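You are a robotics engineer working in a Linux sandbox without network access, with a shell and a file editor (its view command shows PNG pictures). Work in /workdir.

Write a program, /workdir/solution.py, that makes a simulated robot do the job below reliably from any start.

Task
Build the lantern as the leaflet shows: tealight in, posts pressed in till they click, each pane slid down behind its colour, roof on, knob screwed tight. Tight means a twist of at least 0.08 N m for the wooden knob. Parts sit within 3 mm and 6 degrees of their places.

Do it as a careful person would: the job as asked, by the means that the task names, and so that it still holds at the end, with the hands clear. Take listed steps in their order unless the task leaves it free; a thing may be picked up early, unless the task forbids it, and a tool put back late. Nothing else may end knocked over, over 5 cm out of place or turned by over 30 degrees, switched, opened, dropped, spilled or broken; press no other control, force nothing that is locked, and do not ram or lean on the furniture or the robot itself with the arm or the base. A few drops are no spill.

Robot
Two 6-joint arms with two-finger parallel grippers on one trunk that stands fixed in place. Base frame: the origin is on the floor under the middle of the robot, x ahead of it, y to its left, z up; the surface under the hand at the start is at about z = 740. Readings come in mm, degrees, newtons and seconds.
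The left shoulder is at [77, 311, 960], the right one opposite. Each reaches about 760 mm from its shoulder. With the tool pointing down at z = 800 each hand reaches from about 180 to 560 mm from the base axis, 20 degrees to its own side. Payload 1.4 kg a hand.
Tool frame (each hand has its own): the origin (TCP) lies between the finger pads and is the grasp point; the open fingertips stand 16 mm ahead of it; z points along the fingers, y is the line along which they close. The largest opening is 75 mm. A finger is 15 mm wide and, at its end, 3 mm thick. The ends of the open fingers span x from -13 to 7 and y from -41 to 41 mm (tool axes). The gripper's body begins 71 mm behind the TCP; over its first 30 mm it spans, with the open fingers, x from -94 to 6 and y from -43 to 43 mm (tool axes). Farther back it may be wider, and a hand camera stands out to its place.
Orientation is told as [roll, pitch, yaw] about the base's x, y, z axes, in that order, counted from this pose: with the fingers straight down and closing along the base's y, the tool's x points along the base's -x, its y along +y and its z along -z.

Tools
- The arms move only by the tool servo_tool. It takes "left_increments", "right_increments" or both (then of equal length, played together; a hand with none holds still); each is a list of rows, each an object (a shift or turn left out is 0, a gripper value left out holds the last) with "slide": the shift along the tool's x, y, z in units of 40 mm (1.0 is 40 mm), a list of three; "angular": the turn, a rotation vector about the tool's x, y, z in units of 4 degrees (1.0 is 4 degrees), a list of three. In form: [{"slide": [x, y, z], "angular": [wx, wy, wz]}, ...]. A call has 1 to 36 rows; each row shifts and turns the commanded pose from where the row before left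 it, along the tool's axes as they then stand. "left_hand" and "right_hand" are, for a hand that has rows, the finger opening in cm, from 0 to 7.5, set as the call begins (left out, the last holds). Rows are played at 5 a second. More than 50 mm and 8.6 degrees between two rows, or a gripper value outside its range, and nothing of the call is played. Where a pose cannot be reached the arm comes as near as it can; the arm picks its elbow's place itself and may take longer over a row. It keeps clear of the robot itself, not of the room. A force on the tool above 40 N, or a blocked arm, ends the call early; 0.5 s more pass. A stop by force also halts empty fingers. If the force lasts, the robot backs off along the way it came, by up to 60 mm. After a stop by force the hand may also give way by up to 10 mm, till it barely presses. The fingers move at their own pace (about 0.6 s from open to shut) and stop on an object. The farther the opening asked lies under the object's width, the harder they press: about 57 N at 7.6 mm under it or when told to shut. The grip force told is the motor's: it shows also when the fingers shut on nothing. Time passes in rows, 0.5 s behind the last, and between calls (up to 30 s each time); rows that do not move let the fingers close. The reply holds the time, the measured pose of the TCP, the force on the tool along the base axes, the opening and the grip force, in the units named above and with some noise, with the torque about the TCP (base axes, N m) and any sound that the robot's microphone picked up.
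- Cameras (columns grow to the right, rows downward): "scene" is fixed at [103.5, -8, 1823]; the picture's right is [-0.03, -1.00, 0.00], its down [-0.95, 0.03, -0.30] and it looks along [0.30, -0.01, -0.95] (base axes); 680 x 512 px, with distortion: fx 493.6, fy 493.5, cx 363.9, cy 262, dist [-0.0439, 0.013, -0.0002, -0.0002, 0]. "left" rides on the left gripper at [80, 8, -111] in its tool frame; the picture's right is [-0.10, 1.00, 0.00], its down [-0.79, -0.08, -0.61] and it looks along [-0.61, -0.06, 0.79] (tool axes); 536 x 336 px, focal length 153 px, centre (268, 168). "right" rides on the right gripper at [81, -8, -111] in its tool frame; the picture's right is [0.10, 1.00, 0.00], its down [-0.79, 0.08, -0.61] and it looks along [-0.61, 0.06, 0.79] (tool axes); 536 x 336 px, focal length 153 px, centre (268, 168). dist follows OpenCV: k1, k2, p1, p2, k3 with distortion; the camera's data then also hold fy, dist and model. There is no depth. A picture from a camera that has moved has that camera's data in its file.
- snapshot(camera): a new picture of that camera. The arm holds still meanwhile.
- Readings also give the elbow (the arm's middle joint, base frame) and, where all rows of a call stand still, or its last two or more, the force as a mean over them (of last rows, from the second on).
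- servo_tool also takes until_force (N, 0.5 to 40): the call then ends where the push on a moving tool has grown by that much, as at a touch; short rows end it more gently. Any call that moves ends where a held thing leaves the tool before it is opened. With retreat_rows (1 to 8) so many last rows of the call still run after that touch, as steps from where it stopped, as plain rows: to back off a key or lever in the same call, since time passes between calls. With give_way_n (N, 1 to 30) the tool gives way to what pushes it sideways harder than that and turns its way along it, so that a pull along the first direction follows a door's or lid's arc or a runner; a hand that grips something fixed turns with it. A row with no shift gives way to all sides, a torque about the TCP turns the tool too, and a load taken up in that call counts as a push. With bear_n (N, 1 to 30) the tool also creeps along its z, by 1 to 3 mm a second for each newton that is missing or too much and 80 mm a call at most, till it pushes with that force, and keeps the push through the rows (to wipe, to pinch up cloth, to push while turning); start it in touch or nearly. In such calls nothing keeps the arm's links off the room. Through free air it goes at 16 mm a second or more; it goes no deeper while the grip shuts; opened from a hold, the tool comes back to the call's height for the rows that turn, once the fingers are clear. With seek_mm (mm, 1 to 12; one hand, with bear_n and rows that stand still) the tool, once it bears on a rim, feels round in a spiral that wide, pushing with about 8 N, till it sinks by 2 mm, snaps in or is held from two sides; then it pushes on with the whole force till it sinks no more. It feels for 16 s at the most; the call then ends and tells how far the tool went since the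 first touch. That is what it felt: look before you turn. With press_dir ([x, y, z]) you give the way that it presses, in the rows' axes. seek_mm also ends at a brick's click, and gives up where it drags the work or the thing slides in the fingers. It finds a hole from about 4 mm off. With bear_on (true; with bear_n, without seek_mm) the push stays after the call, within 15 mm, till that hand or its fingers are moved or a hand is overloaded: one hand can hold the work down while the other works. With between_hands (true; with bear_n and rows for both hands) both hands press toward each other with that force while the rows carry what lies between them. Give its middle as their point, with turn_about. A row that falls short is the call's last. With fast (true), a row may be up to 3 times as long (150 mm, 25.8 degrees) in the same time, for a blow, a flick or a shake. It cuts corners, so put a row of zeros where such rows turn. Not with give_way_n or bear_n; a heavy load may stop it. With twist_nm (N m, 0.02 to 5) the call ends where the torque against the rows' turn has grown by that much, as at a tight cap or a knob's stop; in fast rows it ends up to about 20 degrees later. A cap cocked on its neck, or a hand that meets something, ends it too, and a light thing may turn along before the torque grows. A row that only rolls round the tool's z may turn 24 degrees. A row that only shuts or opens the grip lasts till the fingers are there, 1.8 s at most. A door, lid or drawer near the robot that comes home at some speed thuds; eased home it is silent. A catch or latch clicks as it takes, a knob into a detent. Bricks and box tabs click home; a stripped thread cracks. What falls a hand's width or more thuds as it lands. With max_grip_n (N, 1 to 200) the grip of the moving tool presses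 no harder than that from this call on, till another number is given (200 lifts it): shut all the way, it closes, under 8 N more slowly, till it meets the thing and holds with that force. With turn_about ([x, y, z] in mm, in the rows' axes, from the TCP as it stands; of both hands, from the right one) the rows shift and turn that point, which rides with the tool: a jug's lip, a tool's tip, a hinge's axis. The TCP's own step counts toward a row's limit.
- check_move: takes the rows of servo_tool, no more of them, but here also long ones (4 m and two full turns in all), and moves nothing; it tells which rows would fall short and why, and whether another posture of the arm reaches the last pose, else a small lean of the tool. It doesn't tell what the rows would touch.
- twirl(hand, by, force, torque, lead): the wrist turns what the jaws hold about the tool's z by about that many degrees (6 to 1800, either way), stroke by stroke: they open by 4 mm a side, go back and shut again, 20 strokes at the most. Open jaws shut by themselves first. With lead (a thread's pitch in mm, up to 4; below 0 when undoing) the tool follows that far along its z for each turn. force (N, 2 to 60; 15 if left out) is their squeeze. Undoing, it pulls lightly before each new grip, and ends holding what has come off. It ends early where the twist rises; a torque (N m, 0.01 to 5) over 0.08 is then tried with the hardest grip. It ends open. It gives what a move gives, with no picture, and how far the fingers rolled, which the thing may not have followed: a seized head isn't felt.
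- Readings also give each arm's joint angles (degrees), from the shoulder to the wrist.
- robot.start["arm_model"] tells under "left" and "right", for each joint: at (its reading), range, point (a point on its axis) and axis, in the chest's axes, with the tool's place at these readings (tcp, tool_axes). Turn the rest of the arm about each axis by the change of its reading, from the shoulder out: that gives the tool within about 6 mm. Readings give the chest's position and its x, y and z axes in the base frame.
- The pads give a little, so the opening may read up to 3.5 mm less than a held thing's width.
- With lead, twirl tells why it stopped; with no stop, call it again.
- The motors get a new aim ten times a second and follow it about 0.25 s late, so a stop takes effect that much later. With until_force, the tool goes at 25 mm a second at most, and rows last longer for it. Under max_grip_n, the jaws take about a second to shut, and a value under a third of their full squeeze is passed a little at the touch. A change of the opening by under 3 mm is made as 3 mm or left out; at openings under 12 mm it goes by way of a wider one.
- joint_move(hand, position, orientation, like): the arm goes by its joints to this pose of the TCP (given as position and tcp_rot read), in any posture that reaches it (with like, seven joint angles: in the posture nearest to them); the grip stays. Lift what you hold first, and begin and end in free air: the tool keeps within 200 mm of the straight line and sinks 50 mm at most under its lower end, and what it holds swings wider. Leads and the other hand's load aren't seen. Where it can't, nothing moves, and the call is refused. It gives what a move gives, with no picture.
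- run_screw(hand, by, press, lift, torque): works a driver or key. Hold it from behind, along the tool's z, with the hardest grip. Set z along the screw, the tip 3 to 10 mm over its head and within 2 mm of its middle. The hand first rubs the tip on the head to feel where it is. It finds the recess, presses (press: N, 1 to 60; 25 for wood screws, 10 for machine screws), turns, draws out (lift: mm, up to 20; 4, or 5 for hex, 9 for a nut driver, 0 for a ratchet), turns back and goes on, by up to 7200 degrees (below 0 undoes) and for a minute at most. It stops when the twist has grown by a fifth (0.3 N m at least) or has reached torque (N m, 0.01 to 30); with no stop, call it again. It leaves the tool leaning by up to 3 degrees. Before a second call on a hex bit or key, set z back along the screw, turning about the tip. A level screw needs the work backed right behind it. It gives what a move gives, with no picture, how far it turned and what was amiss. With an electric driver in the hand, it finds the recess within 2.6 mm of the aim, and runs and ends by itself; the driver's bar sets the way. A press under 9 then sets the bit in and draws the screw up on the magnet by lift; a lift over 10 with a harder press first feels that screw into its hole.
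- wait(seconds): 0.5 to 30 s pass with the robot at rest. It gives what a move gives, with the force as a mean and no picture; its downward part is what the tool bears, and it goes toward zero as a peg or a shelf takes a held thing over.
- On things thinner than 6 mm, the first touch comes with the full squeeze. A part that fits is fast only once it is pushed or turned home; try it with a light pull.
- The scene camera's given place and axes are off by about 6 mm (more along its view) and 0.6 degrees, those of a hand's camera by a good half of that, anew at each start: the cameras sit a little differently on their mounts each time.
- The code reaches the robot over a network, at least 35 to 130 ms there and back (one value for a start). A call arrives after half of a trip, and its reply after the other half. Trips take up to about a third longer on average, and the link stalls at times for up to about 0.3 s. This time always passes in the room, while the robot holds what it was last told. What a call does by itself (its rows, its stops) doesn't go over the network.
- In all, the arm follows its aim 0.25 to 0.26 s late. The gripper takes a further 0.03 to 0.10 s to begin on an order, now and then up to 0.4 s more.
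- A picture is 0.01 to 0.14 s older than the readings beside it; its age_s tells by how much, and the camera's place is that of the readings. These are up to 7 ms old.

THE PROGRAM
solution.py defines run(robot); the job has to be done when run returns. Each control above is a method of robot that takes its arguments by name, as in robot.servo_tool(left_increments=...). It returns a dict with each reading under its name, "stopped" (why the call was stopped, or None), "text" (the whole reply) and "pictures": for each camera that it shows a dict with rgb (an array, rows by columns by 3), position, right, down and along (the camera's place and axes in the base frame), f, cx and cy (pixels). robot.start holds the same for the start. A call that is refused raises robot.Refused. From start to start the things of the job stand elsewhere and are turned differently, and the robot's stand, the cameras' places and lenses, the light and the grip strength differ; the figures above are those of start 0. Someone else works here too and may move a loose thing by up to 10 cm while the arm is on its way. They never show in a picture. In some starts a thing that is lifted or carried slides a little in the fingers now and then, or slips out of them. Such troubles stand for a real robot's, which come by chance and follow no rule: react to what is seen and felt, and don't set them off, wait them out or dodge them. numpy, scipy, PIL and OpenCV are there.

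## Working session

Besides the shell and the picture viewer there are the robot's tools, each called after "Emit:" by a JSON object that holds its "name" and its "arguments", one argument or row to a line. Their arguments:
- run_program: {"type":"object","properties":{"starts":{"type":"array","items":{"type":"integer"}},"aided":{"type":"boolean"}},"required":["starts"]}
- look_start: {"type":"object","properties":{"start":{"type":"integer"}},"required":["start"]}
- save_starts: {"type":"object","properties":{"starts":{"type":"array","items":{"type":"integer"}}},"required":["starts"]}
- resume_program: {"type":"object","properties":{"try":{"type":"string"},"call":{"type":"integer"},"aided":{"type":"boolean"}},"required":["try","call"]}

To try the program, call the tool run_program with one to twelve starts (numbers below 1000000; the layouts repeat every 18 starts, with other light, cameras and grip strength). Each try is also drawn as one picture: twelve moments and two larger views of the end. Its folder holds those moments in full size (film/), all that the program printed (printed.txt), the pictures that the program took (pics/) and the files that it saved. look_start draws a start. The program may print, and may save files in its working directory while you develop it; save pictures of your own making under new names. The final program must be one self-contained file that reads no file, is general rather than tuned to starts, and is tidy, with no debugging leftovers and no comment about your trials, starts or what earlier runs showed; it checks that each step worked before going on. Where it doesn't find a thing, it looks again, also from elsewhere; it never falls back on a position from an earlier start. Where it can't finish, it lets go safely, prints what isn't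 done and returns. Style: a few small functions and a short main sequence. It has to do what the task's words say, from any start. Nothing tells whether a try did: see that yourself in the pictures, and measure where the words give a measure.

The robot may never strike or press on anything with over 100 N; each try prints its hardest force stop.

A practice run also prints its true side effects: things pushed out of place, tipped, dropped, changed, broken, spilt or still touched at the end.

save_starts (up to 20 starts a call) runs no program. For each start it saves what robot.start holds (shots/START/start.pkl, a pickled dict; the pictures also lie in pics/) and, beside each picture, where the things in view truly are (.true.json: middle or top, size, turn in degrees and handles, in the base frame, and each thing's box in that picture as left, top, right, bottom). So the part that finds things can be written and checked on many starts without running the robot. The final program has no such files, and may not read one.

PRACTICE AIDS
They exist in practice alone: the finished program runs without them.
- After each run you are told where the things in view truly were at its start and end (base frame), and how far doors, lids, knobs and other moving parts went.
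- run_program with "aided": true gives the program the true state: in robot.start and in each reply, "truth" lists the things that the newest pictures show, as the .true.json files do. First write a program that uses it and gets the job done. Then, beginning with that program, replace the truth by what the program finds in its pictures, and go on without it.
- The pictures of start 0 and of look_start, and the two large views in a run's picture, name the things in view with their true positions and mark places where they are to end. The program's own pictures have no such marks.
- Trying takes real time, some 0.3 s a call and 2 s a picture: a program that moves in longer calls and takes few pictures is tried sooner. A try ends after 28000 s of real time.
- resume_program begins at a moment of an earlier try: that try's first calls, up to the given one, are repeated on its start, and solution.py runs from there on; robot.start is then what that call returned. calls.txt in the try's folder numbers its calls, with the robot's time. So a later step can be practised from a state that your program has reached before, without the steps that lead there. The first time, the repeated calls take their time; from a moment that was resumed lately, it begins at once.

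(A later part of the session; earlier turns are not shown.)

```bash
cd /workdir; ls runs | tail -15; cat runs/048_start200/printed.txt; echo; cat runs/048_start203/printed.txt; cat src/f_job.py
```

```text
047_start110
047_start111
047_start112
048_start200
048_start201
048_start202
048_start203
048_start204
048_start205
048_start206
048_start207
048_start208
048_start209
048_start210
048_start211
the yellow pane does not go into its place; trying again
the yellow pane does not go into its place; trying again
the yellow pane does not go into its place; trying again
no grip takes the yellow pane to its place; trying again
no grip takes the yellow pane to its place; trying again
no grip takes the yellow pane to its place; trying again
no grip takes the yellow pane to its place; trying again
Stopped, as the yellow pane could not be fitted. Not fitted: yellow pane, roof, knob.

the knob is not on its stud; trying again
the knob is not where it was; trying again
the knob is not where it was; trying again
no grip takes the knob to its place; trying again
no grip takes the knob to its place; trying again
the left arm finds no free way; trying again
no grip takes the knob to its place; trying again
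Stopped, as the knob could not be fitted. Not fitted: knob.
# ------------------------------------------------------------------ handling

TOUCH = 5.5         # the arm's lag when a part rests on something with a few newtons
STROKE = 100        # degrees that the knob is turned between two grips
IN_PADS = np.array([1, 0, 1, 0, 1, 0])      # flat pads leave a part free to slide in x and z and to swivel about y


def stance(part, T):
    """The pose in which the fingers take a part that is seen at pose T."""
    if part.is_pane and T[2, 2] > 0.99 and T[2, 3] < BOARD_TOP / 2:     # loose in its rack: handier tipped to the robot
        return shift(*T[:3, 3]) @ pitch(-1) @ spin(np.degrees(np.arctan2(T[1, 0], T[0, 0])))
    if part.kind is POST and abs(T[2, 2]) < 0.3:                        # lying: flat on one face
        middle, roll = apply(T, part.shape.middle), np.degrees(np.arctan2(T[2, 1], T[2, 0]))
        return shift(z=max(ground(middle) + 8 - middle[2], 0)) @ T @ spin((roll + 45) % 90 - 45)
    return T


def taking(part):
    """The tool's poses that it takes to pick the part up, as a function of the one for the grip."""
    return lambda G: [G, shift(z=part.kind.lift) @ G]


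def entry(part, target):
    """How high above the target the part first meets it: a pane's rack is much lower than the posts."""
    return part.kind.entry if target[2, 3] > BOARD_TOP / 2 else min(part.kind.entry, 17)


def placing(part, target):
    """The tool's poses that it takes to put the part at the target, as a function of the last one."""
    strokes = [target @ spin(-STROKE) @ inv(target)] if part.kind is KNOB and target[2, 3] > 100 else []
    moves = [shift(z=max(entry(part, target) + 20, part.kind.lift)), np.eye(4), *strokes]
    return lambda G: [move @ G for move in moves]


def best_turn(arm, part, T, grip, goals):
    """Of the part's like-looking turns about its axis at pose T, the handiest for this grip: (effort, turned pose)."""
    choices = T @ turned(part.kind.symmetry, 360)
    efforts = [arm.effort(goals(G), part.kind.opening, part) if G[2, 2] < 0.1 else np.inf for G in choices @ grip]
    return min(efforts), choices[int(np.argmin(efforts))]


def plan(arm, part, source, target):
    """The handiest way to take a part from one pose to another: (effort, grip, the two poses as turned for it)."""
    best = (np.inf, None, None, None)
    for rank, grip in enumerate(part.kind.grips):
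        take, taken = best_turn(arm, part, stance(part, source), grip, taking(part))
        taken = source @ inv(stance(part, source)) @ taken
        if take + rank / 3 < best[0]:
            place, placed = best_turn(arm, part, target, grip, placing(part, target))
            best = min(best, (take + place + rank / 3, grip, taken, placed), key=first)
        if best[0] - rank / 3 < (1.8 if part.is_pane else 4.5):
            break
    return best


def observe(arm, from_front=False):
    """Hold this hand clear of the lantern, where its camera sees the other hand's work from another side."""
    yaw, x, y = (-78, -215, 80) if from_front else (-65, -70, 190)
    goal, arm.opening = tool(yaw * arm.sign, 56, (x, y * arm.sign, 200)), 0
    if norm(gap(arm.T, goal)) > 20:
        arm.travel(goal)


def check_hold(arm, part):
    """The fingers' opening tells whether they have the part."""
    if abs(arm.width - part.kind.width) > max(1.5, part.kind.width / 7):
        part.put(part.T)
        raise Trouble(f"the {part.name} is not in the fingers")


def watch(arm, part):
    """See how a part sits in the fingers now; over the lantern, with both cameras."""
    views = [eye.look() for eye in ([arm, arm.other] if norm(part.T[:2, 3]) < 100 else [arm])]
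    check_hold(arm, part)
    for view in views:
        follow_base(view, arm.bench.base)
    if part.kind is TEALIGHT:       # its wax hardly shows against the yellow bar
        side = arm.bench.base.T @ next(p.home for p in arm.bench.parts if p.kind is PANES["yellow"])
        for view in views:
            view.mask(apply(side, box([BAR - SOCKET, 0, 0], [26, 68, 1])))
    if all(edge_on(view.T, part) for view in views):
        return
    T = arm.T @ nudge(gap(np.eye(4), part.local @ part.grip) * IN_PADS) @ inv(part.grip)
    swivel = 12 if len(views) > 1 else 3    # the hand's own camera can hardly tell it
    found, T, _ = recheck(views, part, T, variances(1, .3, 1, .3, 1, .3), variances(8, .3, 8, .3, swivel, .3), arm.T)
    if found > SURE:
        part.put(T, arm)


def grasp(arm, part, grip):
    """Close in on a part, making sure on the way that it is still there, and grip it."""
    arm.opening, part.source, part.grip = part.kind.opening, stance(part, part.T), grip
    arm.travel(shift(z=part.kind.lift) @ part.source @ grip)
    for back in (part.kind.lift - 18, 0, None):
        if not confirm(arm.look(), part) or norm(gap(part.source, part.T)[:3]) > 18:
            raise Trouble(f"the {part.name} is not where it was")
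        goal = stance(part, part.T) @ grip
        if back is not None:
            arm.line(shift(z=back) @ goal, step=12)
    arm.settle(goal)
    arm.fingers(0, max_grip_n=part.kind.squeeze)
    part.carrier, part.local = arm, inv(grip @ nudge(gap(goal, arm.T) * IN_PADS))
    check_hold(arm, part)


def pick(arm, part, grip):
    """Grip a part, lift it out and see how it sits in the fingers."""
    grasp(arm, part, grip)
    arm.line(shift(z=part.kind.lift) @ arm.T, step=8)
    watch(arm, part)


def sink(arm, part, target, limit=TOUCH):
    """Lower a held part on to the target until it skids off or the arm lags by the limit. Did it get there?"""
    depth = entry(part, target)
    near = min(depth / 2, 3 + depth / 50)
    for _ in range(40):
        error = gap(arm.T, target @ inv(part.local))
        x, y, z = arm.T[:3, :3] @ error[:3]
        skids = arm.lag > TOUCH and norm(part.T[:2, 3] - target[:2, 3]) > 12
        if arm.lag > limit or skids or z > (-near if part.kind is POST else 8):
            break
        step = min(-z - 4, 25) if 8 < -z < depth - 8 else 3.5
        sideways, most = (arm.command - arm.reading)[:2, 3], 6 + max(arm.lag, 0) / 2
        x, y = np.clip(sideways + 0.7 * np.array([x, y]), -most, most) - sideways
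        arm.play([shift(x, y, -step) @ arm.command @ nudge(error * [0, 0, 0, .7, .7, .7])], step=max(step / 4, 1.8))
    return -z < near and not skids


def press(arm, post, target):
    """Push a post straight down, ever harder, until it clicks."""
    arm.clicked = False
    for more in [1.2] * 3 + [2.4] * 10:
        error = gap(arm.T, target @ inv(post.local))
        x, y, z = arm.T[:3, :3] @ error[:3]
        if arm.clicked or np.hypot(x, y) > 10 or z > 12:
            break
        trim = shift(0.7 * x, 0.7 * y) @ arm.command @ nudge(error * [0, 0, 0, .7, .7, .7])
        arm.play([trim @ nudge(arm.lead([0, 0, -more]))], step=3)
    arm.ease()
    return arm.clicked


def lower(arm, part, place, snaps=False):
    """Set a held part into its place (a function, as the base may give way), feeling round for it if need be."""
    def above(height):
        return shift(z=depth + height) @ offset @ place() @ inv(part.local)

    depth, offset = entry(part, place()), np.eye(4)
    arm.travel(above(max(20, 36 - depth)))
    for k in range(8):
        watch(arm, part)
        offset = spin(137.5 * k) @ shift(1.2 * k ** 0.5) @ spin(-137.5 * k)
        if arm.effort([above(7), above(-depth)], arm.width, part, slack=3) == np.inf:
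            raise Trouble(f"the {part.name} sits askew in the fingers")
        arm.line(above(7), step=6)
        free = arm.lag
        if free > 2 * TOUCH:        # it bears on something already: it has slid down in the fingers
            part.put(shift(z=-7 - free) @ part.T, arm)
            arm.line(above(20), step=6)
            continue
        watch(arm, part)
        arm.settle(above(6))
        entered = sink(arm, part, offset @ place(), TOUCH + max(free / 2, -0.5))
        arm.bench.base.spread += variances(1, 1, 1)
        if entered and (not snaps or press(arm, part, offset @ place())):
            return
        rise(arm, max(above(10)[2, 3] - arm.T[2, 3], 8), step=6)
    raise Trouble(f"the {part.name} does not go into its place")


def rise(arm, height, step):
    """Lift the hand straight up, by this much or as far as the arm reaches."""
    heights = [z for z in np.linspace(0, height, 9)[1:] if z > 0 and arm.aim(shift(z=z) @ arm.T)[2] > 0]
    if heights:
        arm.line(shift(z=heights[-1]) @ arm.T, step=step)


def let_go(arm):
    """Stop pushing, open the fingers and lift them clear."""
    arm.ease()
    if part := arm.load:
        arm.fingers(part.kind.opening)
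        part.put(part.T)
    rise(arm, part.kind.lift if part else KNOB.lift, step=12)


def free_places(arm, part):
    """The poses in which the part could lie on a free stretch of the board or in front of it, spot by spot."""
    others = [p for p in arm.bench.known() if p is not part]
    for x, y in ((-55, 200), (-55, 330), (-170, 200), (-170, 90), (-30, 120)):
        poses = [resting(part, attitude, np.array([x, y * arm.sign, 0])) for attitude in part.kind.rests[::2]]
        yield [T for T in poses if all(clearance(part.shape, shift(z=15) @ T, p.shape, p.T) > 12 for p in others)]


def put_back(arm, part):
    """Get rid of a held part without dropping it: where it came from, or else on the board."""
    rise(arm, min(part.kind.entry + 10, 120 - part.T[2, 3]), step=8)
    for poses in [[part.source], *free_places(arm, part)]:
        ways = [best_turn(arm, part, T, inv(part.local), placing(part, T)) for T in poses]
        effort, placed = min(ways, key=first, default=(np.inf, None))
        if effort < np.inf and arm.load:
            with suppress(Trouble):
                lower(arm, part, lambda: placed)
                break
    else:
        if arm.load:
            with suppress(Trouble):
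                arm.travel(shift(*[-55, 130 * arm.sign, 30] - apply(part.T, part.shape.middle)) @ shift(z=20) @ arm.T)
            sink(arm, part, shift(z=TABLE_TOP - part.T[2, 3]) @ part.T)
    let_go(arm)


def shunt(arm, part):
    """No one grip takes the part home: lay it down where it is handier."""
    home, best = arm.bench.base.T @ part.home, (np.inf, None, None, None)
    source, grips = stance(part, part.T), [*part.kind.grips, *part.kind.spare]
    takes = [(*best_turn(arm, part, source, grip, taking(part)), grip) for grip in grips]
    takes = [take for take in sorted(takes, key=first)[:5] if take[0] < np.inf]
    for poses in free_places(arm, part):
        for T in poses if takes and best[0] > 12 else []:
            later = plan(arm, part, T, home)[0]
            for effort, taken, grip in takes:
                if effort + later + 1 < best[0]:
                    place, placed = best_turn(arm, part, T, grip, placing(part, T))
                    best = min(best, (effort + place + later, grip, taken, placed), key=first)
    _, grip, taken, placed = best
    if grip is None:
        raise Trouble(f"no grip takes the {part.name} to its place")
    part.put(taken)
    pick(arm, part, grip)
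    lower(arm, part, lambda: placed)
    let_go(arm)


def screw(arm, knob):
    """Turn the knob clockwise stroke by stroke, following it down, until the twist stops two strokes running."""
    base, stops, grip = arm.bench.base, 0, inv(knob.local)
    yaw, top = gap(base.T, knob.T)[5], min(knob.T[2, 3] + 2, 147.5)

    def about_stud(height, turn):
        return base.T @ shift(z=height) @ spin(yaw + turn) @ grip

    for k in range(36):
        height = max(top - STROKE / 360 * 1.2 * k, 141.5)
        arm.line(*[about_stud(height - 2.5, -a) for a in np.linspace(0, STROKE, 15)[1:]], twist_nm=0.15)
        stops = stops + 1 if arm.reply["stopped"] else 0
        knob.put(base.T @ shift(z=height), base)
        if stops:
            arm.ease()
        arm.fingers(40)
        base.spread += variances(.5, .5, .5)
        if stops >= 2 or k % 3 == 0:
            arm.look()
        if stops >= 2:
            return
        turn = gap(about_stud(0, 0) @ inv(grip), arm.T @ inv(grip))[5]
        if k == 0:
            grip = tool(0, 45, (-3, 0, 19))
        arm.line(*[about_stud(height + 1, a) for a in np.linspace(turn, 0, 14)[1:]], turn=8.5)
        if k % 3 == 0:
            arm.look()
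        arm.settle(about_stud(height + 1, 0), 0.9)
        arm.fingers(0, max_grip_n=KNOB.squeeze)
        if abs(arm.width - KNOB.width) > 3:
            raise Trouble("the knob is not on its stud")
    raise Trouble("the knob does not get tight")


def fills(view, pane, T):
    """Does the pane's colour fill its face at this pose and end at its top? Between the posts its edges are hidden."""
    def colour(low, high):
        face = apply(inv(view.T) @ T, grid([0], np.arange(-30, 31, 5), np.arange(low, high, 3)))
        face = view.pixels(face[view.shows(face, pane)])
        return np.median(view.sample(view.like(COLOURS[pane.kind.colour]), face)) if len(face) > 15 else 0

    return colour(8, 95) > max(0.25, 2 * colour(104, 116))


def at_home(arm, part):
    """Do the cameras show the part in its place? For a post, the click has told already."""
    views, base = [arm.look(), arm.other.look()], arm.bench.base
    T = home = base.T @ part.home
    done = part.kind is POST or part.is_pane and any(fills(view, part, home) for view in views)
    if not done:
        turn = 0.5 if part.kind is KNOB else 4      # the stud keeps the knob upright
        found, T, _ = match(views, part, home, variances(3, 3, 3, turn, turn, turn))
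        off = gap(home @ shift(*part.shape.middle), T @ shift(*part.shape.middle))
        off = np.array([norm(off[:2]) / 3.5, off[2] / 1.6, norm(off[3:5]) / 2.5, off[5] / 5])
        done = found > SURE and np.abs(off).max() < (2 if part.is_pane else 1)
    part.put(home if done else T, base if done else None)
    return done


def install(arm, part):
    """One go at a part: take it, seat it, let go and check it."""
    base = arm.bench.base
    _, grip, taken, placed = plan(arm, part, part.T, base.T @ part.home)
    if grip is None:
        return shunt(arm, part)
    home = inv(base.T) @ placed @ shift(z=7 * (part.kind is KNOB))
    observe(arm.other, from_front=abs((placed @ grip)[0, 1]) > 0.9 and part.kind is not KNOB)
    if part.kind is KNOB and norm(part.T[:3, 3] - placed[:3, 3]) < 9:       # on its thread already: never lift it
        part.put(shift(z=part.T[2, 3] - placed[2, 3]) @ placed)
        grasp(arm, part, grip)
    else:
        part.put(taken)
        pick(arm, part, grip)
        lower(arm, part, lambda: base.T @ home, snaps=part.kind is POST)
    if part.kind is KNOB:
        screw(arm, part)
    let_go(arm)
    if not at_home(arm, part):
        raise Trouble(f"the {part.name} does not sit in its place")


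def recover(arm, part):
    """Before another go: empty the hand and look for the part anew."""
    if arm.load:
        arm.fingers(0)
        with suppress(Trouble):
            check_hold(arm, part)
    if arm.load:
        put_back(arm, part)
    else:
        let_go(arm)
    for other in arm.bench.parts[-2:]:      # a fallen post is easily mistaken for the roof or the knob: find them first
        if part.kind is POST and other.local is None:
            with suppress(Trouble):
                find(arm, other)
    find(arm, part)


def insist(arm, part):
    """Keep at a part until it is in its place."""
    for attempt in range(7):
        try:
            if attempt:
                recover(arm, part)
            elif part.kind in (TEALIGHT, ROOF, KNOB):
                find(arm, part)
            install(arm, part)
            if part.carrier is arm.bench.base:
                return
        except Trouble as trouble:
            print(f"{trouble}; trying again")
    raise Trouble(f"the {part.name} could not be fitted")


def build(bench):
    """The leaflet's steps in their order; of the panes, the handiest goes first."""
    left, right = bench.left, bench.right
    tealight, *others, roof, knob = bench.parts
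    for arm, parts in ((right, [tealight]), (left, others[:4]), (right, others[4:]), (left, [roof, knob])):
        parts = [part for part in parts if part.carrier is not bench.base]
        while parts:
            observe(arm.other)
            if parts[0].is_pane:
                parts.sort(key=lambda pane: plan(arm, pane, pane.T, bench.base.T @ pane.home)[0])
            insist(arm, parts.pop(0))


def withdraw(bench):
    """Lay down whatever is still held and take both hands clear."""
    for arm in (bench.left, bench.right):
        with suppress(Trouble):
            if arm.load:
                put_back(arm, arm.load)
            observe(arm)


def run(robot):
    bench = Bench(robot)
    try:
        survey(bench)
        build(bench)
        print("The lantern is built.")
    except Trouble as trouble:
        missing = [part.name for part in bench.parts if part.carrier is not bench.base] or ["everything"]
        print(f"Stopped, as {trouble}. Not fitted: {', '.join(missing)}.")
    if bench.parts:
        withdraw(bench)
```

```bash
cd /workdir/src; cat d_arm.py c_kit.py
```

```text
# ------------------------------------------------------------------ the arms

DETOURS = [(0, 0, 40), (0, 0, 80), (-50, 0, 40), (-50, 0, 100), (0, 50, 50), (-110, 0, 50), (-40, -50, 50), (0, 0, 140)]
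STIFFNESS = np.array([4.5, 4.5, 10, 0.23, 0.21, 0.18])      # of the joints, in N m a degree


class Kinematics:
    JOINTS = [0, 1, 3, 4, 5, 6]

    def __init__(self, start, side):
        model, chest = start["arm_model"][side], np.array(start["chest position"])
        self.at, self.range, self.point, self.axis = (np.array(model[k], float)[self.JOINTS]
                                                      for k in ("at", "range", "point", "axis"))
        self.point, self.axis = self.point + chest, unit(self.axis)
        self.range[2, 0] = 20       # the arm never straightens its elbow more than this
        self.easy = self.range + [12, -12]
        self.home = pose(Rotation.from_matrix(np.array(model["tool_axes"]).T).as_matrix(), chest + model["tcp"])

    def forward(self, q):
        """The tool's pose, and how it shifts and turns along its own axes for a degree of each joint."""
        T, points, axes = np.eye(4), [], []
        for point, axis, R in zip(self.point, self.axis, rot(self.axis * (q - self.at)[:, None])):
            points.append(apply(T, point))
            axes.append(T[:3, :3] @ axis)
            T = T @ pose(R, point - R @ point)
        T = T @ self.home
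        shifts = np.radians(np.cross(axes, T[:3, 3] - np.array(points)))
        return T, np.hstack([shifts @ T[:3, :3], np.array(axes) @ T[:3, :3]]).T

    def solve(self, goal, q):
        """Joint angles for a pose and the degrees left to the nearest limit (below 0: out of reach)."""
        scale = np.array([1, 1, 1, 4, 4, 4.0])
        for _ in range(20):
            T, J = self.forward(q)
            error, J = gap(T, goal) * scale, J * scale[:, None]
            if norm(error) < 0.1:
                return q, min((q - self.range[:, 0]).min(), (self.range[:, 1] - q).min())
            for _ in range(2):      # the second time without the joints that stand at their limits
                step = np.linalg.solve(J.T @ J + 0.05 * np.eye(6), J.T @ error)
                J = J * (np.clip(q + step, *self.range.T) != q)
            q = np.clip(q + step * 30 / max(30, np.abs(step).max()), *self.range.T)
        return q, -norm(error)


class Drift:
    """Learns how the true tool pose differs from its reading: joint offsets, a misplaced kit and a smooth rest."""

    def __init__(self):
        self.seen = []

    @staticmethod
    def causes(T, J):
        R, kit = T[:3, :3], np.zeros((6, 6))
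        kit[:3, :3], kit[3:, 3:] = R.T, R.T
        kit[:3, 3:] = R.T @ np.radians(np.cross(np.eye(3), T[:3, 3])).T
        return np.hstack([J * [1, 1, 1.2, 2, 2, 3], kit * [12, 12, 5, .3, .3, 3], np.diag([1.5, 1.5, 1.5, .5, .5, .5])])

    @staticmethod
    def covariance(q1, causes1, q2, causes2):
        near = np.exp(-.5 * (norm(q1[:, None] - q2) / 30) ** 2)
        return causes1 @ causes2.T + np.kron(near, variances(1, 1, 1, .2, .2, .2))

    def add(self, q, causes, error, spread):
        self.seen = self.seen[:4] + self.seen[4:][-45:] + [(q, causes, error, spread)]
        q, causes, error, spread = zip(*self.seen)
        self.q, self.all_causes = np.array(q), np.vstack(causes)
        play = np.r_[np.full(len(q) - 1, 0.4), 0.15] ** 2
        noise = block_diag(*spread) + np.kron(np.diag(play), variances(1, 1, 1, .25, .25, .25))
        self.inverse = np.linalg.inv(self.covariance(self.q, self.all_causes, self.q, self.all_causes) + noise)
        self.weights = self.inverse @ np.concatenate(error)

    def predict(self, q, causes):
        own = self.covariance(q[None], causes, q[None], causes)
        if not self.seen:
            return np.zeros(6), own
        cross = self.covariance(q[None], causes, self.q, self.all_causes)
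        return cross @ self.weights, own - cross @ self.inverse @ cross.T


class Arm:
    """One arm and its camera. Poses given to it are true poses in the kit's frame."""

    def __init__(self, robot, side, bench):
        self.robot, self.side, self.bench = robot, side, bench
        self.sign = 1 if side == "left" else -1
        self.kin, self.drift = Kinematics(robot.start, side), Drift()
        self.clicked = False
        self.note(robot.start)
        self.command, self.opening, self.gains = self.reading, 75, []
        self.mount = self.given_mount = inv(self.reading) @ View(robot.start["pictures"][side]).read

    def note(self, reply):
        turn = Rotation.from_euler("xyz", reply[self.side + "_tcp_rot"], degrees=True).as_matrix()
        self.reading = pose(turn @ DOWN, reply[self.side + "_position"])
        self.q = np.array(reply[self.side + "_joint angles"])[Kinematics.JOINTS]
        self.width, self.reply = reply[self.side + "_grip_width"], reply
        self.clicked |= "snap" in reply.get("text", "")

    def estimate(self, reading, q):
        """The reading in the kit's frame, what may set the tool off it, and by how much (mean and covariance)."""
        T = inv(self.bench.frame) @ reading
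        causes = Drift.causes(T, self.kin.forward(q)[1])
        return (T, causes) + self.drift.predict(q, causes)

    def truly(self, reading, q):
        T, _, error, _ = self.estimate(reading, q)
        return T @ nudge(error)

    @property
    def T(self):
        return self.truly(self.reading, self.q)

    @property
    def lag(self):
        """How far the tool stays above its aim: friction, and whatever it bears on."""
        return self.reading[2, 3] - self.command[2, 3]

    @property
    def other(self):
        return self.bench.right if self is self.bench.left else self.bench.left

    @property
    def load(self):
        return next((part for part in self.bench.parts if part.carrier is self), None)

    def aim(self, goal):
        """The reading at which the tool truly is at the goal, its joint angles and their margin."""
        reading, q = self.bench.frame @ goal, self.kin.at
        for _ in range(3):
            q, margin = self.kin.solve(reading, q)
            if margin < -60:
                break
            reading = self.bench.frame @ goal @ inv(nudge(self.estimate(reading, q)[2]))
        return reading, q, margin

    def room(self, T, opening, but=None, load=None):
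        """How far the hand at pose T, and its load, stay from everything else."""
        own = [(hand_shape(round(opening), self.sign), T)] + ([(load.shape, T @ load.local)] if load else [])
        things = [(SURROUNDINGS, np.eye(4)), (TRUNK, inv(self.bench.frame))]
        things += [(p.shape, p.T) for p in self.bench.known() if p not in (but, load)]
        other = hand_shape(round(self.other.width), -self.sign), self.other.T
        return min(min(clearance(*mine, *other) - 25, *[clearance(*mine, *thing) for thing in things]) for mine in own)

    def effort(self, goals, opening, but=None, slack=0):
        """How awkward these poses are, from want of room or of reach; infinite where they cannot be had."""
        room = margin = 30
        for goal in goals:
            room = min(room, self.room(goal, opening, but) + slack)
            margin = min(margin, self.aim(goal)[2] + slack) if room > -1 else 0
            if margin < 2:
                return np.inf
        return 6 * np.exp(-room / 2.5) + 15 / margin

    def play(self, waypoints, step=30.0, turn=7.0, rest=0, **options):
        """Run the commanded pose through the waypoints (readings) in straight pieces."""
        path = [self.command]
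        for goal in waypoints:
            start, d = path[-1], gap(path[-1], goal)
            n = int(np.ceil(max(norm(d[:3]) / step, norm(d[3:]) / turn, 1e-3)))
            for k in range(n):      # the robot takes a row in tenths of a mm and hundredths of a degree
                row = gap(path[-1], start @ nudge(d * (k + 1) / n))
                path.append(path[-1] @ nudge(np.r_[row[:3].round(1), row[3:].round(2)]))
        path += [path[-1]] * rest
        options[self.side + "_hand"] = self.opening / 10
        for k in range(0, len(path) - 1, 36):
            part = path[k:k + 37]
            rows = [{"slide": (d[:3] / 40).tolist(), "angular": (d[3:] / 4).tolist()} for d in map(gap, part, part[1:])]
            try:
                reply = self.robot.servo_tool(**{self.side + "_increments": rows}, **options)
            except self.robot.Refused as refusal:
                raise Trouble(f"a move of the {self.side} arm was refused ({refusal})") from None
            self.note(reply)
            self.other.note(reply)
            short = "out of reach" in reply["text"]
            self.command = self.reading if short or reply["stopped"] else part[-1]
            if short or reply["stopped"] and "twist_nm" not in options:
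                raise Trouble(f"the {self.side} arm " + ("cannot reach its aim" if short else "met something"))

    def line(self, *goals, **options):
        self.play([self.aim(goal)[0] for goal in goals], **options)

    def swing(self, q):
        """Go by the joints, so that every pose on the way is within reach."""
        steps = np.linspace(self.q, q, int(np.abs(q - self.q).max() / 6) + 2)[1:]
        self.play([self.kin.forward(s)[0] for s in steps], step=45, turn=8.4)

    def scout(self, stops):
        """Along a way through these joint angles: the stretch, the pose and the lacking share of the wanted room."""
        stretch, steps = zip(*[(k + 1, q) for k, (a, b) in enumerate(zip(stops, stops[1:]))
                               for q in np.linspace(a, b, int(np.abs(b - a).max() / 3) + 2)])
        path = np.array([self.truly(self.kin.forward(q)[0], q) for q in steps])
        room = np.array([self.room(T, max(self.opening, self.width), load=self.load) for T in path])
        wanted = np.minimum(*[room[k] - 2 + 0.2 * norm(path[:, :3, 3] - path[k, :3, 3]) for k in (0, -1)]).clip(max=20)
        return stops, stretch, path, ((wanted - room) / wanted.clip(5)).clip(0)

    def travel(self, goal):
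        """Go to the goal directly or, where things stand in the way, over and round them."""
        _, end, margin = self.aim(goal)
        stops, stretch, path, lack = self.scout([self.q, end])
        for _ in range(3):
            ways, k = [(stops, stretch, path, lack)], lack.argmax()
            for x, y, z in DETOURS:
                if ways[-1][-1].max() > 0.1:
                    via = np.clip(self.aim(shift(x, y * self.sign, z) @ path[k])[1], *self.kin.easy.T)
                    ways.append(self.scout(stops[:stretch[k]] + [via] + stops[stretch[k]:]))
            stops, stretch, path, lack = min(ways, key=lambda way: norm(way[-1].clip(0.1) - 0.1))
        if margin < 0 or lack.max() > 0.6:
            raise Trouble(f"the {self.side} arm finds no free way")
        for q in stops[1:]:
            self.swing(q)

    def settle(self, goal, within=0.7):
        """Trim the command until friction no longer keeps the tool off the goal, but force nothing."""
        for _ in range(3):
            error, lead = gap(self.T, goal), gap(self.reading, self.command)
            if max(norm(error[:3]), norm(error[3:])) > within and norm(lead[:3]) < 9:
                self.play([self.command @ nudge(0.7 * error)])

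    def lead(self, force):
        """By how much the command must lead, along the tool's axes, for the soft joints to push with this force."""
        J = self.kin.forward(self.q)[1]
        return J @ (np.degrees(J[:3].T @ self.T[:3, :3].T @ force) / 1000 / STIFFNESS)

    def ease(self):
        """Stop pushing."""
        if norm(gap(self.command, self.reading)) > 0.1:
            self.play([self.reading], step=5)

    def fingers(self, opening, **options):
        self.opening = opening
        self.play([], rest=5, **options)

    def snapshot(self):
        view = View(self.robot.snapshot(camera=self.side)["pictures"][self.side], np.median(self.gains or [1], axis=0))
        self.reading = view.read @ inv(self.given_mount)
        return view

    def find_fingers(self, views):
        """The camera sits a little off its given place: measure by how much from the fingers' outline."""
        fingers, given = Shape(*finger_pieces(self.width, "body", sections=FINGER[:5]), step=2), inv(self.given_mount)
        tries = grid(*[np.arange(-8, 8.1, 1.6)] * 2, np.arange(-18, 18.1, 3), [0], [0], [0])
        x = tries[sum(search(view, fingers, given, nudge(tries) @ given, self) for view in views).argmax(), :3]
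        x, _, found = fit(lambda x: [(view, fingers, shift(*x) @ given, self) for view in views], variances(3, 3, 6), x)
        self.mount = self.given_mount @ shift(*-x)
        return found > 0.25

    def furnish(self, view, camera):
        """Give a picture its camera's pose, and tell it what may hide things in it."""
        view.T, hands = camera, {self: inv(self.mount), self.other: inv(camera) @ self.other.T}
        view.blockers = [(arm, hand_shape(round(arm.width)), T) for arm, T in hands.items()]
        view.blockers += [(p, p.shape, hands[p.carrier] @ p.local if p.carrier in hands else inv(camera) @ p.T)
                          for p in self.bench.known()]

    def locate(self, view):
        """Find where the camera and the lantern's base stand from the kit's edges, and learn from it."""
        T, causes, error, spread = self.estimate(self.reading, self.q)
        board, base, x = self.bench.board, self.bench.base, np.zeros(9)
        prior = block_diag(4 * spread + variances(1, 1, 1, .3, .3, .3), base.spread)

        def camera(x):
            return T @ nudge(error + x[:6]) @ self.mount

        def base_pose(x):
            return base.T @ shift(x[6], x[7]) @ spin(x[8])

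        def terms(x):
            return [(view, BOARD, inv(camera(x)), board), (view, base.shape, inv(camera(x)) @ base_pose(x), base)]

        self.furnish(view, camera(x))
        if np.trace(spread[3:, 3:]) > 1:
            turns = nudge(grid([0], [0], [0], *[np.arange(-7, 7.1)] * 2, np.arange(-6, 6.1, 2)))
            best = turns[sum(search(view, shape, P, turns @ P, owner) for _, shape, P, owner in terms(x)).argmax()]
            x[:6] = gap(T, camera(x) @ inv(best) @ inv(self.mount)) - error
            x = fit(terms, prior, x, (7, 6, 5, 4))[0]
            self.furnish(view, camera(x))
        x, spread, view.found = fit(terms, prior, x)
        if view.found > 0.35:
            self.drift.add(self.q, causes, error + x[:6], spread[:6, :6])
            base.local, base.spread = base_pose(x), spread[6:, 6:] + variances(.3, .3, .2)
        self.furnish(view, self.T @ self.mount)
        return view

    def balance(self, view):
        """The board's wood tells this camera's colour cast and brightness."""
        wood = apply(inv(view.T), grid(np.arange(-90, 91, 15), np.arange(-390, 391, 15), [BOARD_TOP]))
        wood = view.pixels(wood[view.shows(wood)])
        if len(wood) > 60 and view.found > 0.35:
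            gain = COLOURS["wood"][:3] / np.median(view.sample(view.rgb, wood), 0)
            self.gains.append(gain * np.median(self.gains or [1], axis=0))

    def look(self):
        view = self.locate(self.snapshot())
        self.balance(view)
        return view


class Part:
    """A thing that rides with its carrier (the base or a hand) or stands free; its pose is None till it is found."""

    def __init__(self, name, shape, T=None, kind=None, home=None):
        self.name, self.shape, self.kind, self.home = name, shape, kind, home
        self.carrier, self.local, self.spread = None, T, variances(1, 1, 1, 1, 1, 1)
        self.source = self.grip = None      # where and how it was last taken

    @property
    def T(self):
        return self.carrier.T @ self.local if self.carrier else self.local

    @property
    def is_pane(self):
        return self.kind.colour in PANE_COLOURS

    def put(self, T, carrier=None):
        self.carrier, self.local = carrier, inv(carrier.T) @ T if carrier else T


class Bench:
    """The two arms and what is known of the kit."""

    def __init__(self, robot):
        self.frame, self.parts = np.eye(4), []
        self.board, self.base = Part("board", BOARD, np.eye(4)), None
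        self.left, self.right = Arm(robot, "left", self), Arm(robot, "right", self)

    def known(self):
        return [part for part in [self.board, self.base] + self.parts if part.local is not None]


# ------------------------------------------------------------------ the kit and the hand
# The kit's frame stays with the board. Its origin is the middle of the lantern base's top as first seen;
# z is up and x points away from the robot.

TABLE_HEIGHT = 740.0                # about, in the robot's frame
BOARD_TOP, TABLE_TOP = -20.0, -29.0
SOCKET = 44.15                      # the posts stand at +-SOCKET in x and y
BAR = 57.3                          # the middle of a colour bar
PANE_COLOURS = ("red", "green", "blue", "yellow")
POST_RACK = [(68.0, 135.0 + 60 * k) for k in range(4)]
PANE_RACK = [(55.2, -160.0), (55.2, -270.0), (-45.0, -165.0), (-45.0, -275.0)]

BOARD = Shape((box([0, 0.5, -24.5], [209.7, 800, 9]), "shaded_wood", "body"),
              (box([0, 0.5, BOARD_TOP], [209.7, 800, 0]), "wood", "patch"),
              (box([68.2, 226, -13.9], [35.7, 221, 12.2]), "walnut", "body"),
              *[(box([x, y, -12.2], [19.6, 79.5, 15.6]), "walnut", "body") for x, y in PANE_RACK])
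# What the hands keep off: the table, the leaflet behind the board and the room beyond the board's left end.
SURROUNDINGS = Shape(
    (box([0, 0, TABLE_TOP - 30], [1400, 1800, 60]), None, "block"),
    (np.vstack([box([255, 40, TABLE_TOP], [250, 420, 0]), box([340, 40, 240], [80, 420, 0])]), None, "block"),
    (box([-50, 650, 0], [360, 290, 80]), None, "block"))
TRUNK = Shape((box([0, 0, 1000], [220, 800, 800]), None, "block"))     # in the robot's frame


def base_shape(sides):
    """The slate base; sides names its colour bars counter-clockwise from +x."""
    pieces = [(box([0, 0, -10], [136, 136, 20]), "slate", "body"), (lathe((22.8, 0.2), n=48), "inlay", "line")]
    for k, colour in enumerate(sides):
        pieces += [(apply(spin(90 * k), box([BAR, 0, 0.2], [16, 60, 0])), colour, "patch"),
                   (apply(spin(90 * k), box([SOCKET, SOCKET, 0.2], [14, 14, 0])), "inlay", "line")]
    return Shape(*pieces)


def ground(points):
    """The height of the base, the board or the table under these points."""
    off = np.abs(points[..., :2])
    return np.select([(off < 68).all(-1), (off < BOARD.size[:2] / 2).all(-1)], [0, BOARD_TOP], TABLE_TOP)


@dataclass
class Kind:
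    """How one kind of part looks and is handled; poses are in the part's frame, with z along its axis."""
    shape: Shape
    colour: str
    symmetry: float     # it looks the same after this turn about its axis
    rests: list         # the attitudes in which it may be found
    grips: list         # the tool's poses for holding it, the better ones first
    width: float        # the fingers' opening as they hold it
    opening: float      # and as they come and go
    squeeze: float      # N
    entry: float        # this high above its place it first meets it
    lift: float = 36.0  # the fingers come and go straight up, by this much
    tilt: float = 2.0   # how far it may lean at rest
    spare: tuple = ()   # more grips, which only serve to move it about while it lies


def turned(step, end, attitude=np.eye(4)):
    return [spin(a) @ attitude for a in np.arange(0, end, step)]


def across(heights, back):
    """Grips across a lying part at these points of its axis, with the TCP so far short of it."""
    return [tool(0, lean, (0, 0, z)) @ shift(z=-back) @ spin(roll)
            for z in heights for lean in (90, 65, 115, 45, 135) for roll in (0, 180)]


TEALIGHT = Kind(
    Shape((lathe((19.5, 0), (19.5, 14.5)), "wax", "block"), (lathe((18.9, 14.6), n=32), "wax", "patch"), swell=1),
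    "wax", 20, [np.eye(4)], [tool(0, 25, (-5, 0, 23)), tool(0, 12, (-2, 0, 23)), tool(0, 35, (-7, 0, 22.4))],
    width=38, opening=62, squeeze=15, entry=5, tilt=12)
POST = Kind(
    Shape((box([0, 0, 50], [16, 16, 100]), "brass", "body"),
          (box([0, 0, -4], [10, 10, 8]), "brass", "body"), plain=True),
    "brass", 90, turned(15, 360, pitch(90)),
    [tool(0, lean, (-2, 0, 68)) for lean in (50, 40, 60)]
    + [tool(0, lean, (-10, 0, z)) @ spin(roll) for roll in (0, 180) for lean, z in ((65, 72), (78, 78), (90, 86))],
    width=15.3, opening=30, squeeze=200, entry=9, lift=56, spare=across((50, 75, 25), 11))
PANES = {colour: Kind(
    Shape((box([0, 0, 49], [3, 78, 98]), colour, "body"), glare=0.12),
    colour, 180, turned(15, 360, pitch(90)),
    [tool(90, lean, (0, y, z))
     for lean, y, z in ((35, 0, 72), (43, 6, 72), (57, 15, 80), (27, -3, 72), (63, 15.5, 86), (18, -8, 72))],
    width=2.1, opening=30, squeeze=200, entry=100, lift=50) for colour in PANE_COLOURS}
ROOF = Kind(
    Shape((np.vstack([box([0, 0, 3.5], [114, 114, 7]), box([0, 0, 29], [34, 34, 0])]), "copper", "body"),
          (lathe((15, 29), (15, 47)), "copper", "body"),
          (lathe((2.5, 47), (2.5, 57), n=8), "copper", "block"), glare=0.28),
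    "copper", 90, turned(10, 90),
    [spin(yaw) @ tool(0, 50, (-4, 0, 44)) for yaw in (0, 20, -20, 45)],
    width=28.6, opening=55, squeeze=200, entry=6)
KNOB = Kind(
    Shape((lathe((13, 0), (13, 14)), "walnut", "body"),
          (lathe(*[(13 * np.cos(a), 21 + 13 * np.sin(a)) for a in np.radians(range(-30, 90, 15))]), "walnut", "body"),
          plain=True),
    "walnut", 15, [np.eye(4)] + turned(15, 360, pitch(90)),
    [tool(0, 40, (-3, 0, 19.5)), tool(0, 60, (-6, 0, 14)), tool(0, 75, (-6, 0, 12)), tool(0, 88, (-6, 0, 11)),
     tool(0, 90, (-6, 0, 19)) @ spin(180), tool(0, 88, (-12, 0, 13)), tool(0, 90, (-12, 0, 17)) @ spin(180)],
    width=25, opening=39, squeeze=30, entry=3, spare=across([21], 7))

# A finger's cross-sections: z, front x, back x, inner y and outer y (beyond half the opening).
FINGER = np.array([[15.5, 5.1, -5.3, 0.1, 3.1], [5, 5.5, -14.8, 0.1, 4.4], [-6, 5.9, -23.7, 0.3, 5.7],
                   [-23, 7.1, -38.1, 1.2, 10.2], [-40, 7, -52.1, 2, 17.9], [-60, 8, -72, 2.5, 24.5],
                   [-71, 8, -92, 2.5, 25]])


def finger_pieces(opening, kind, grow=0.0, sections=FINGER):
    cuts = np.array([[[front + grow, inner - grow, z], [front + grow, outer + grow, z],
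                      [back - grow, inner - grow, z], [back - grow, inner + grow + .5, z]]
                     for z, front, back, inner, outer in sections]) + [0, opening / 2, grow]
    return [(np.vstack(pair) * [1, side, 1], "finger", kind) for side in (1, -1) for pair in zip(cuts, cuts[1:])]


@lru_cache(None)
def hand_shape(opening, camera_side=0):
    """The hand as it hides things from its own camera or, with that camera and its stalk, as it takes up room."""
    body = [box([-44, 0, -86], [104, 100, 42]), box([-45, 0, -180], [76, 76, 160])]
    if camera_side:
        camera = np.array([86.7, 8.7 * camera_side, -119.7])
        body += [apply(pitch(-37.7), box(0, 28)) + camera, np.vstack([box(camera, 14), box([-20, 0, -130], 14)])]
    fingers = finger_pieces(opening, "block", 0 if camera_side else 1.5)
    return Shape(*fingers, *[(points, None, "block") for points in body], step=5)
```

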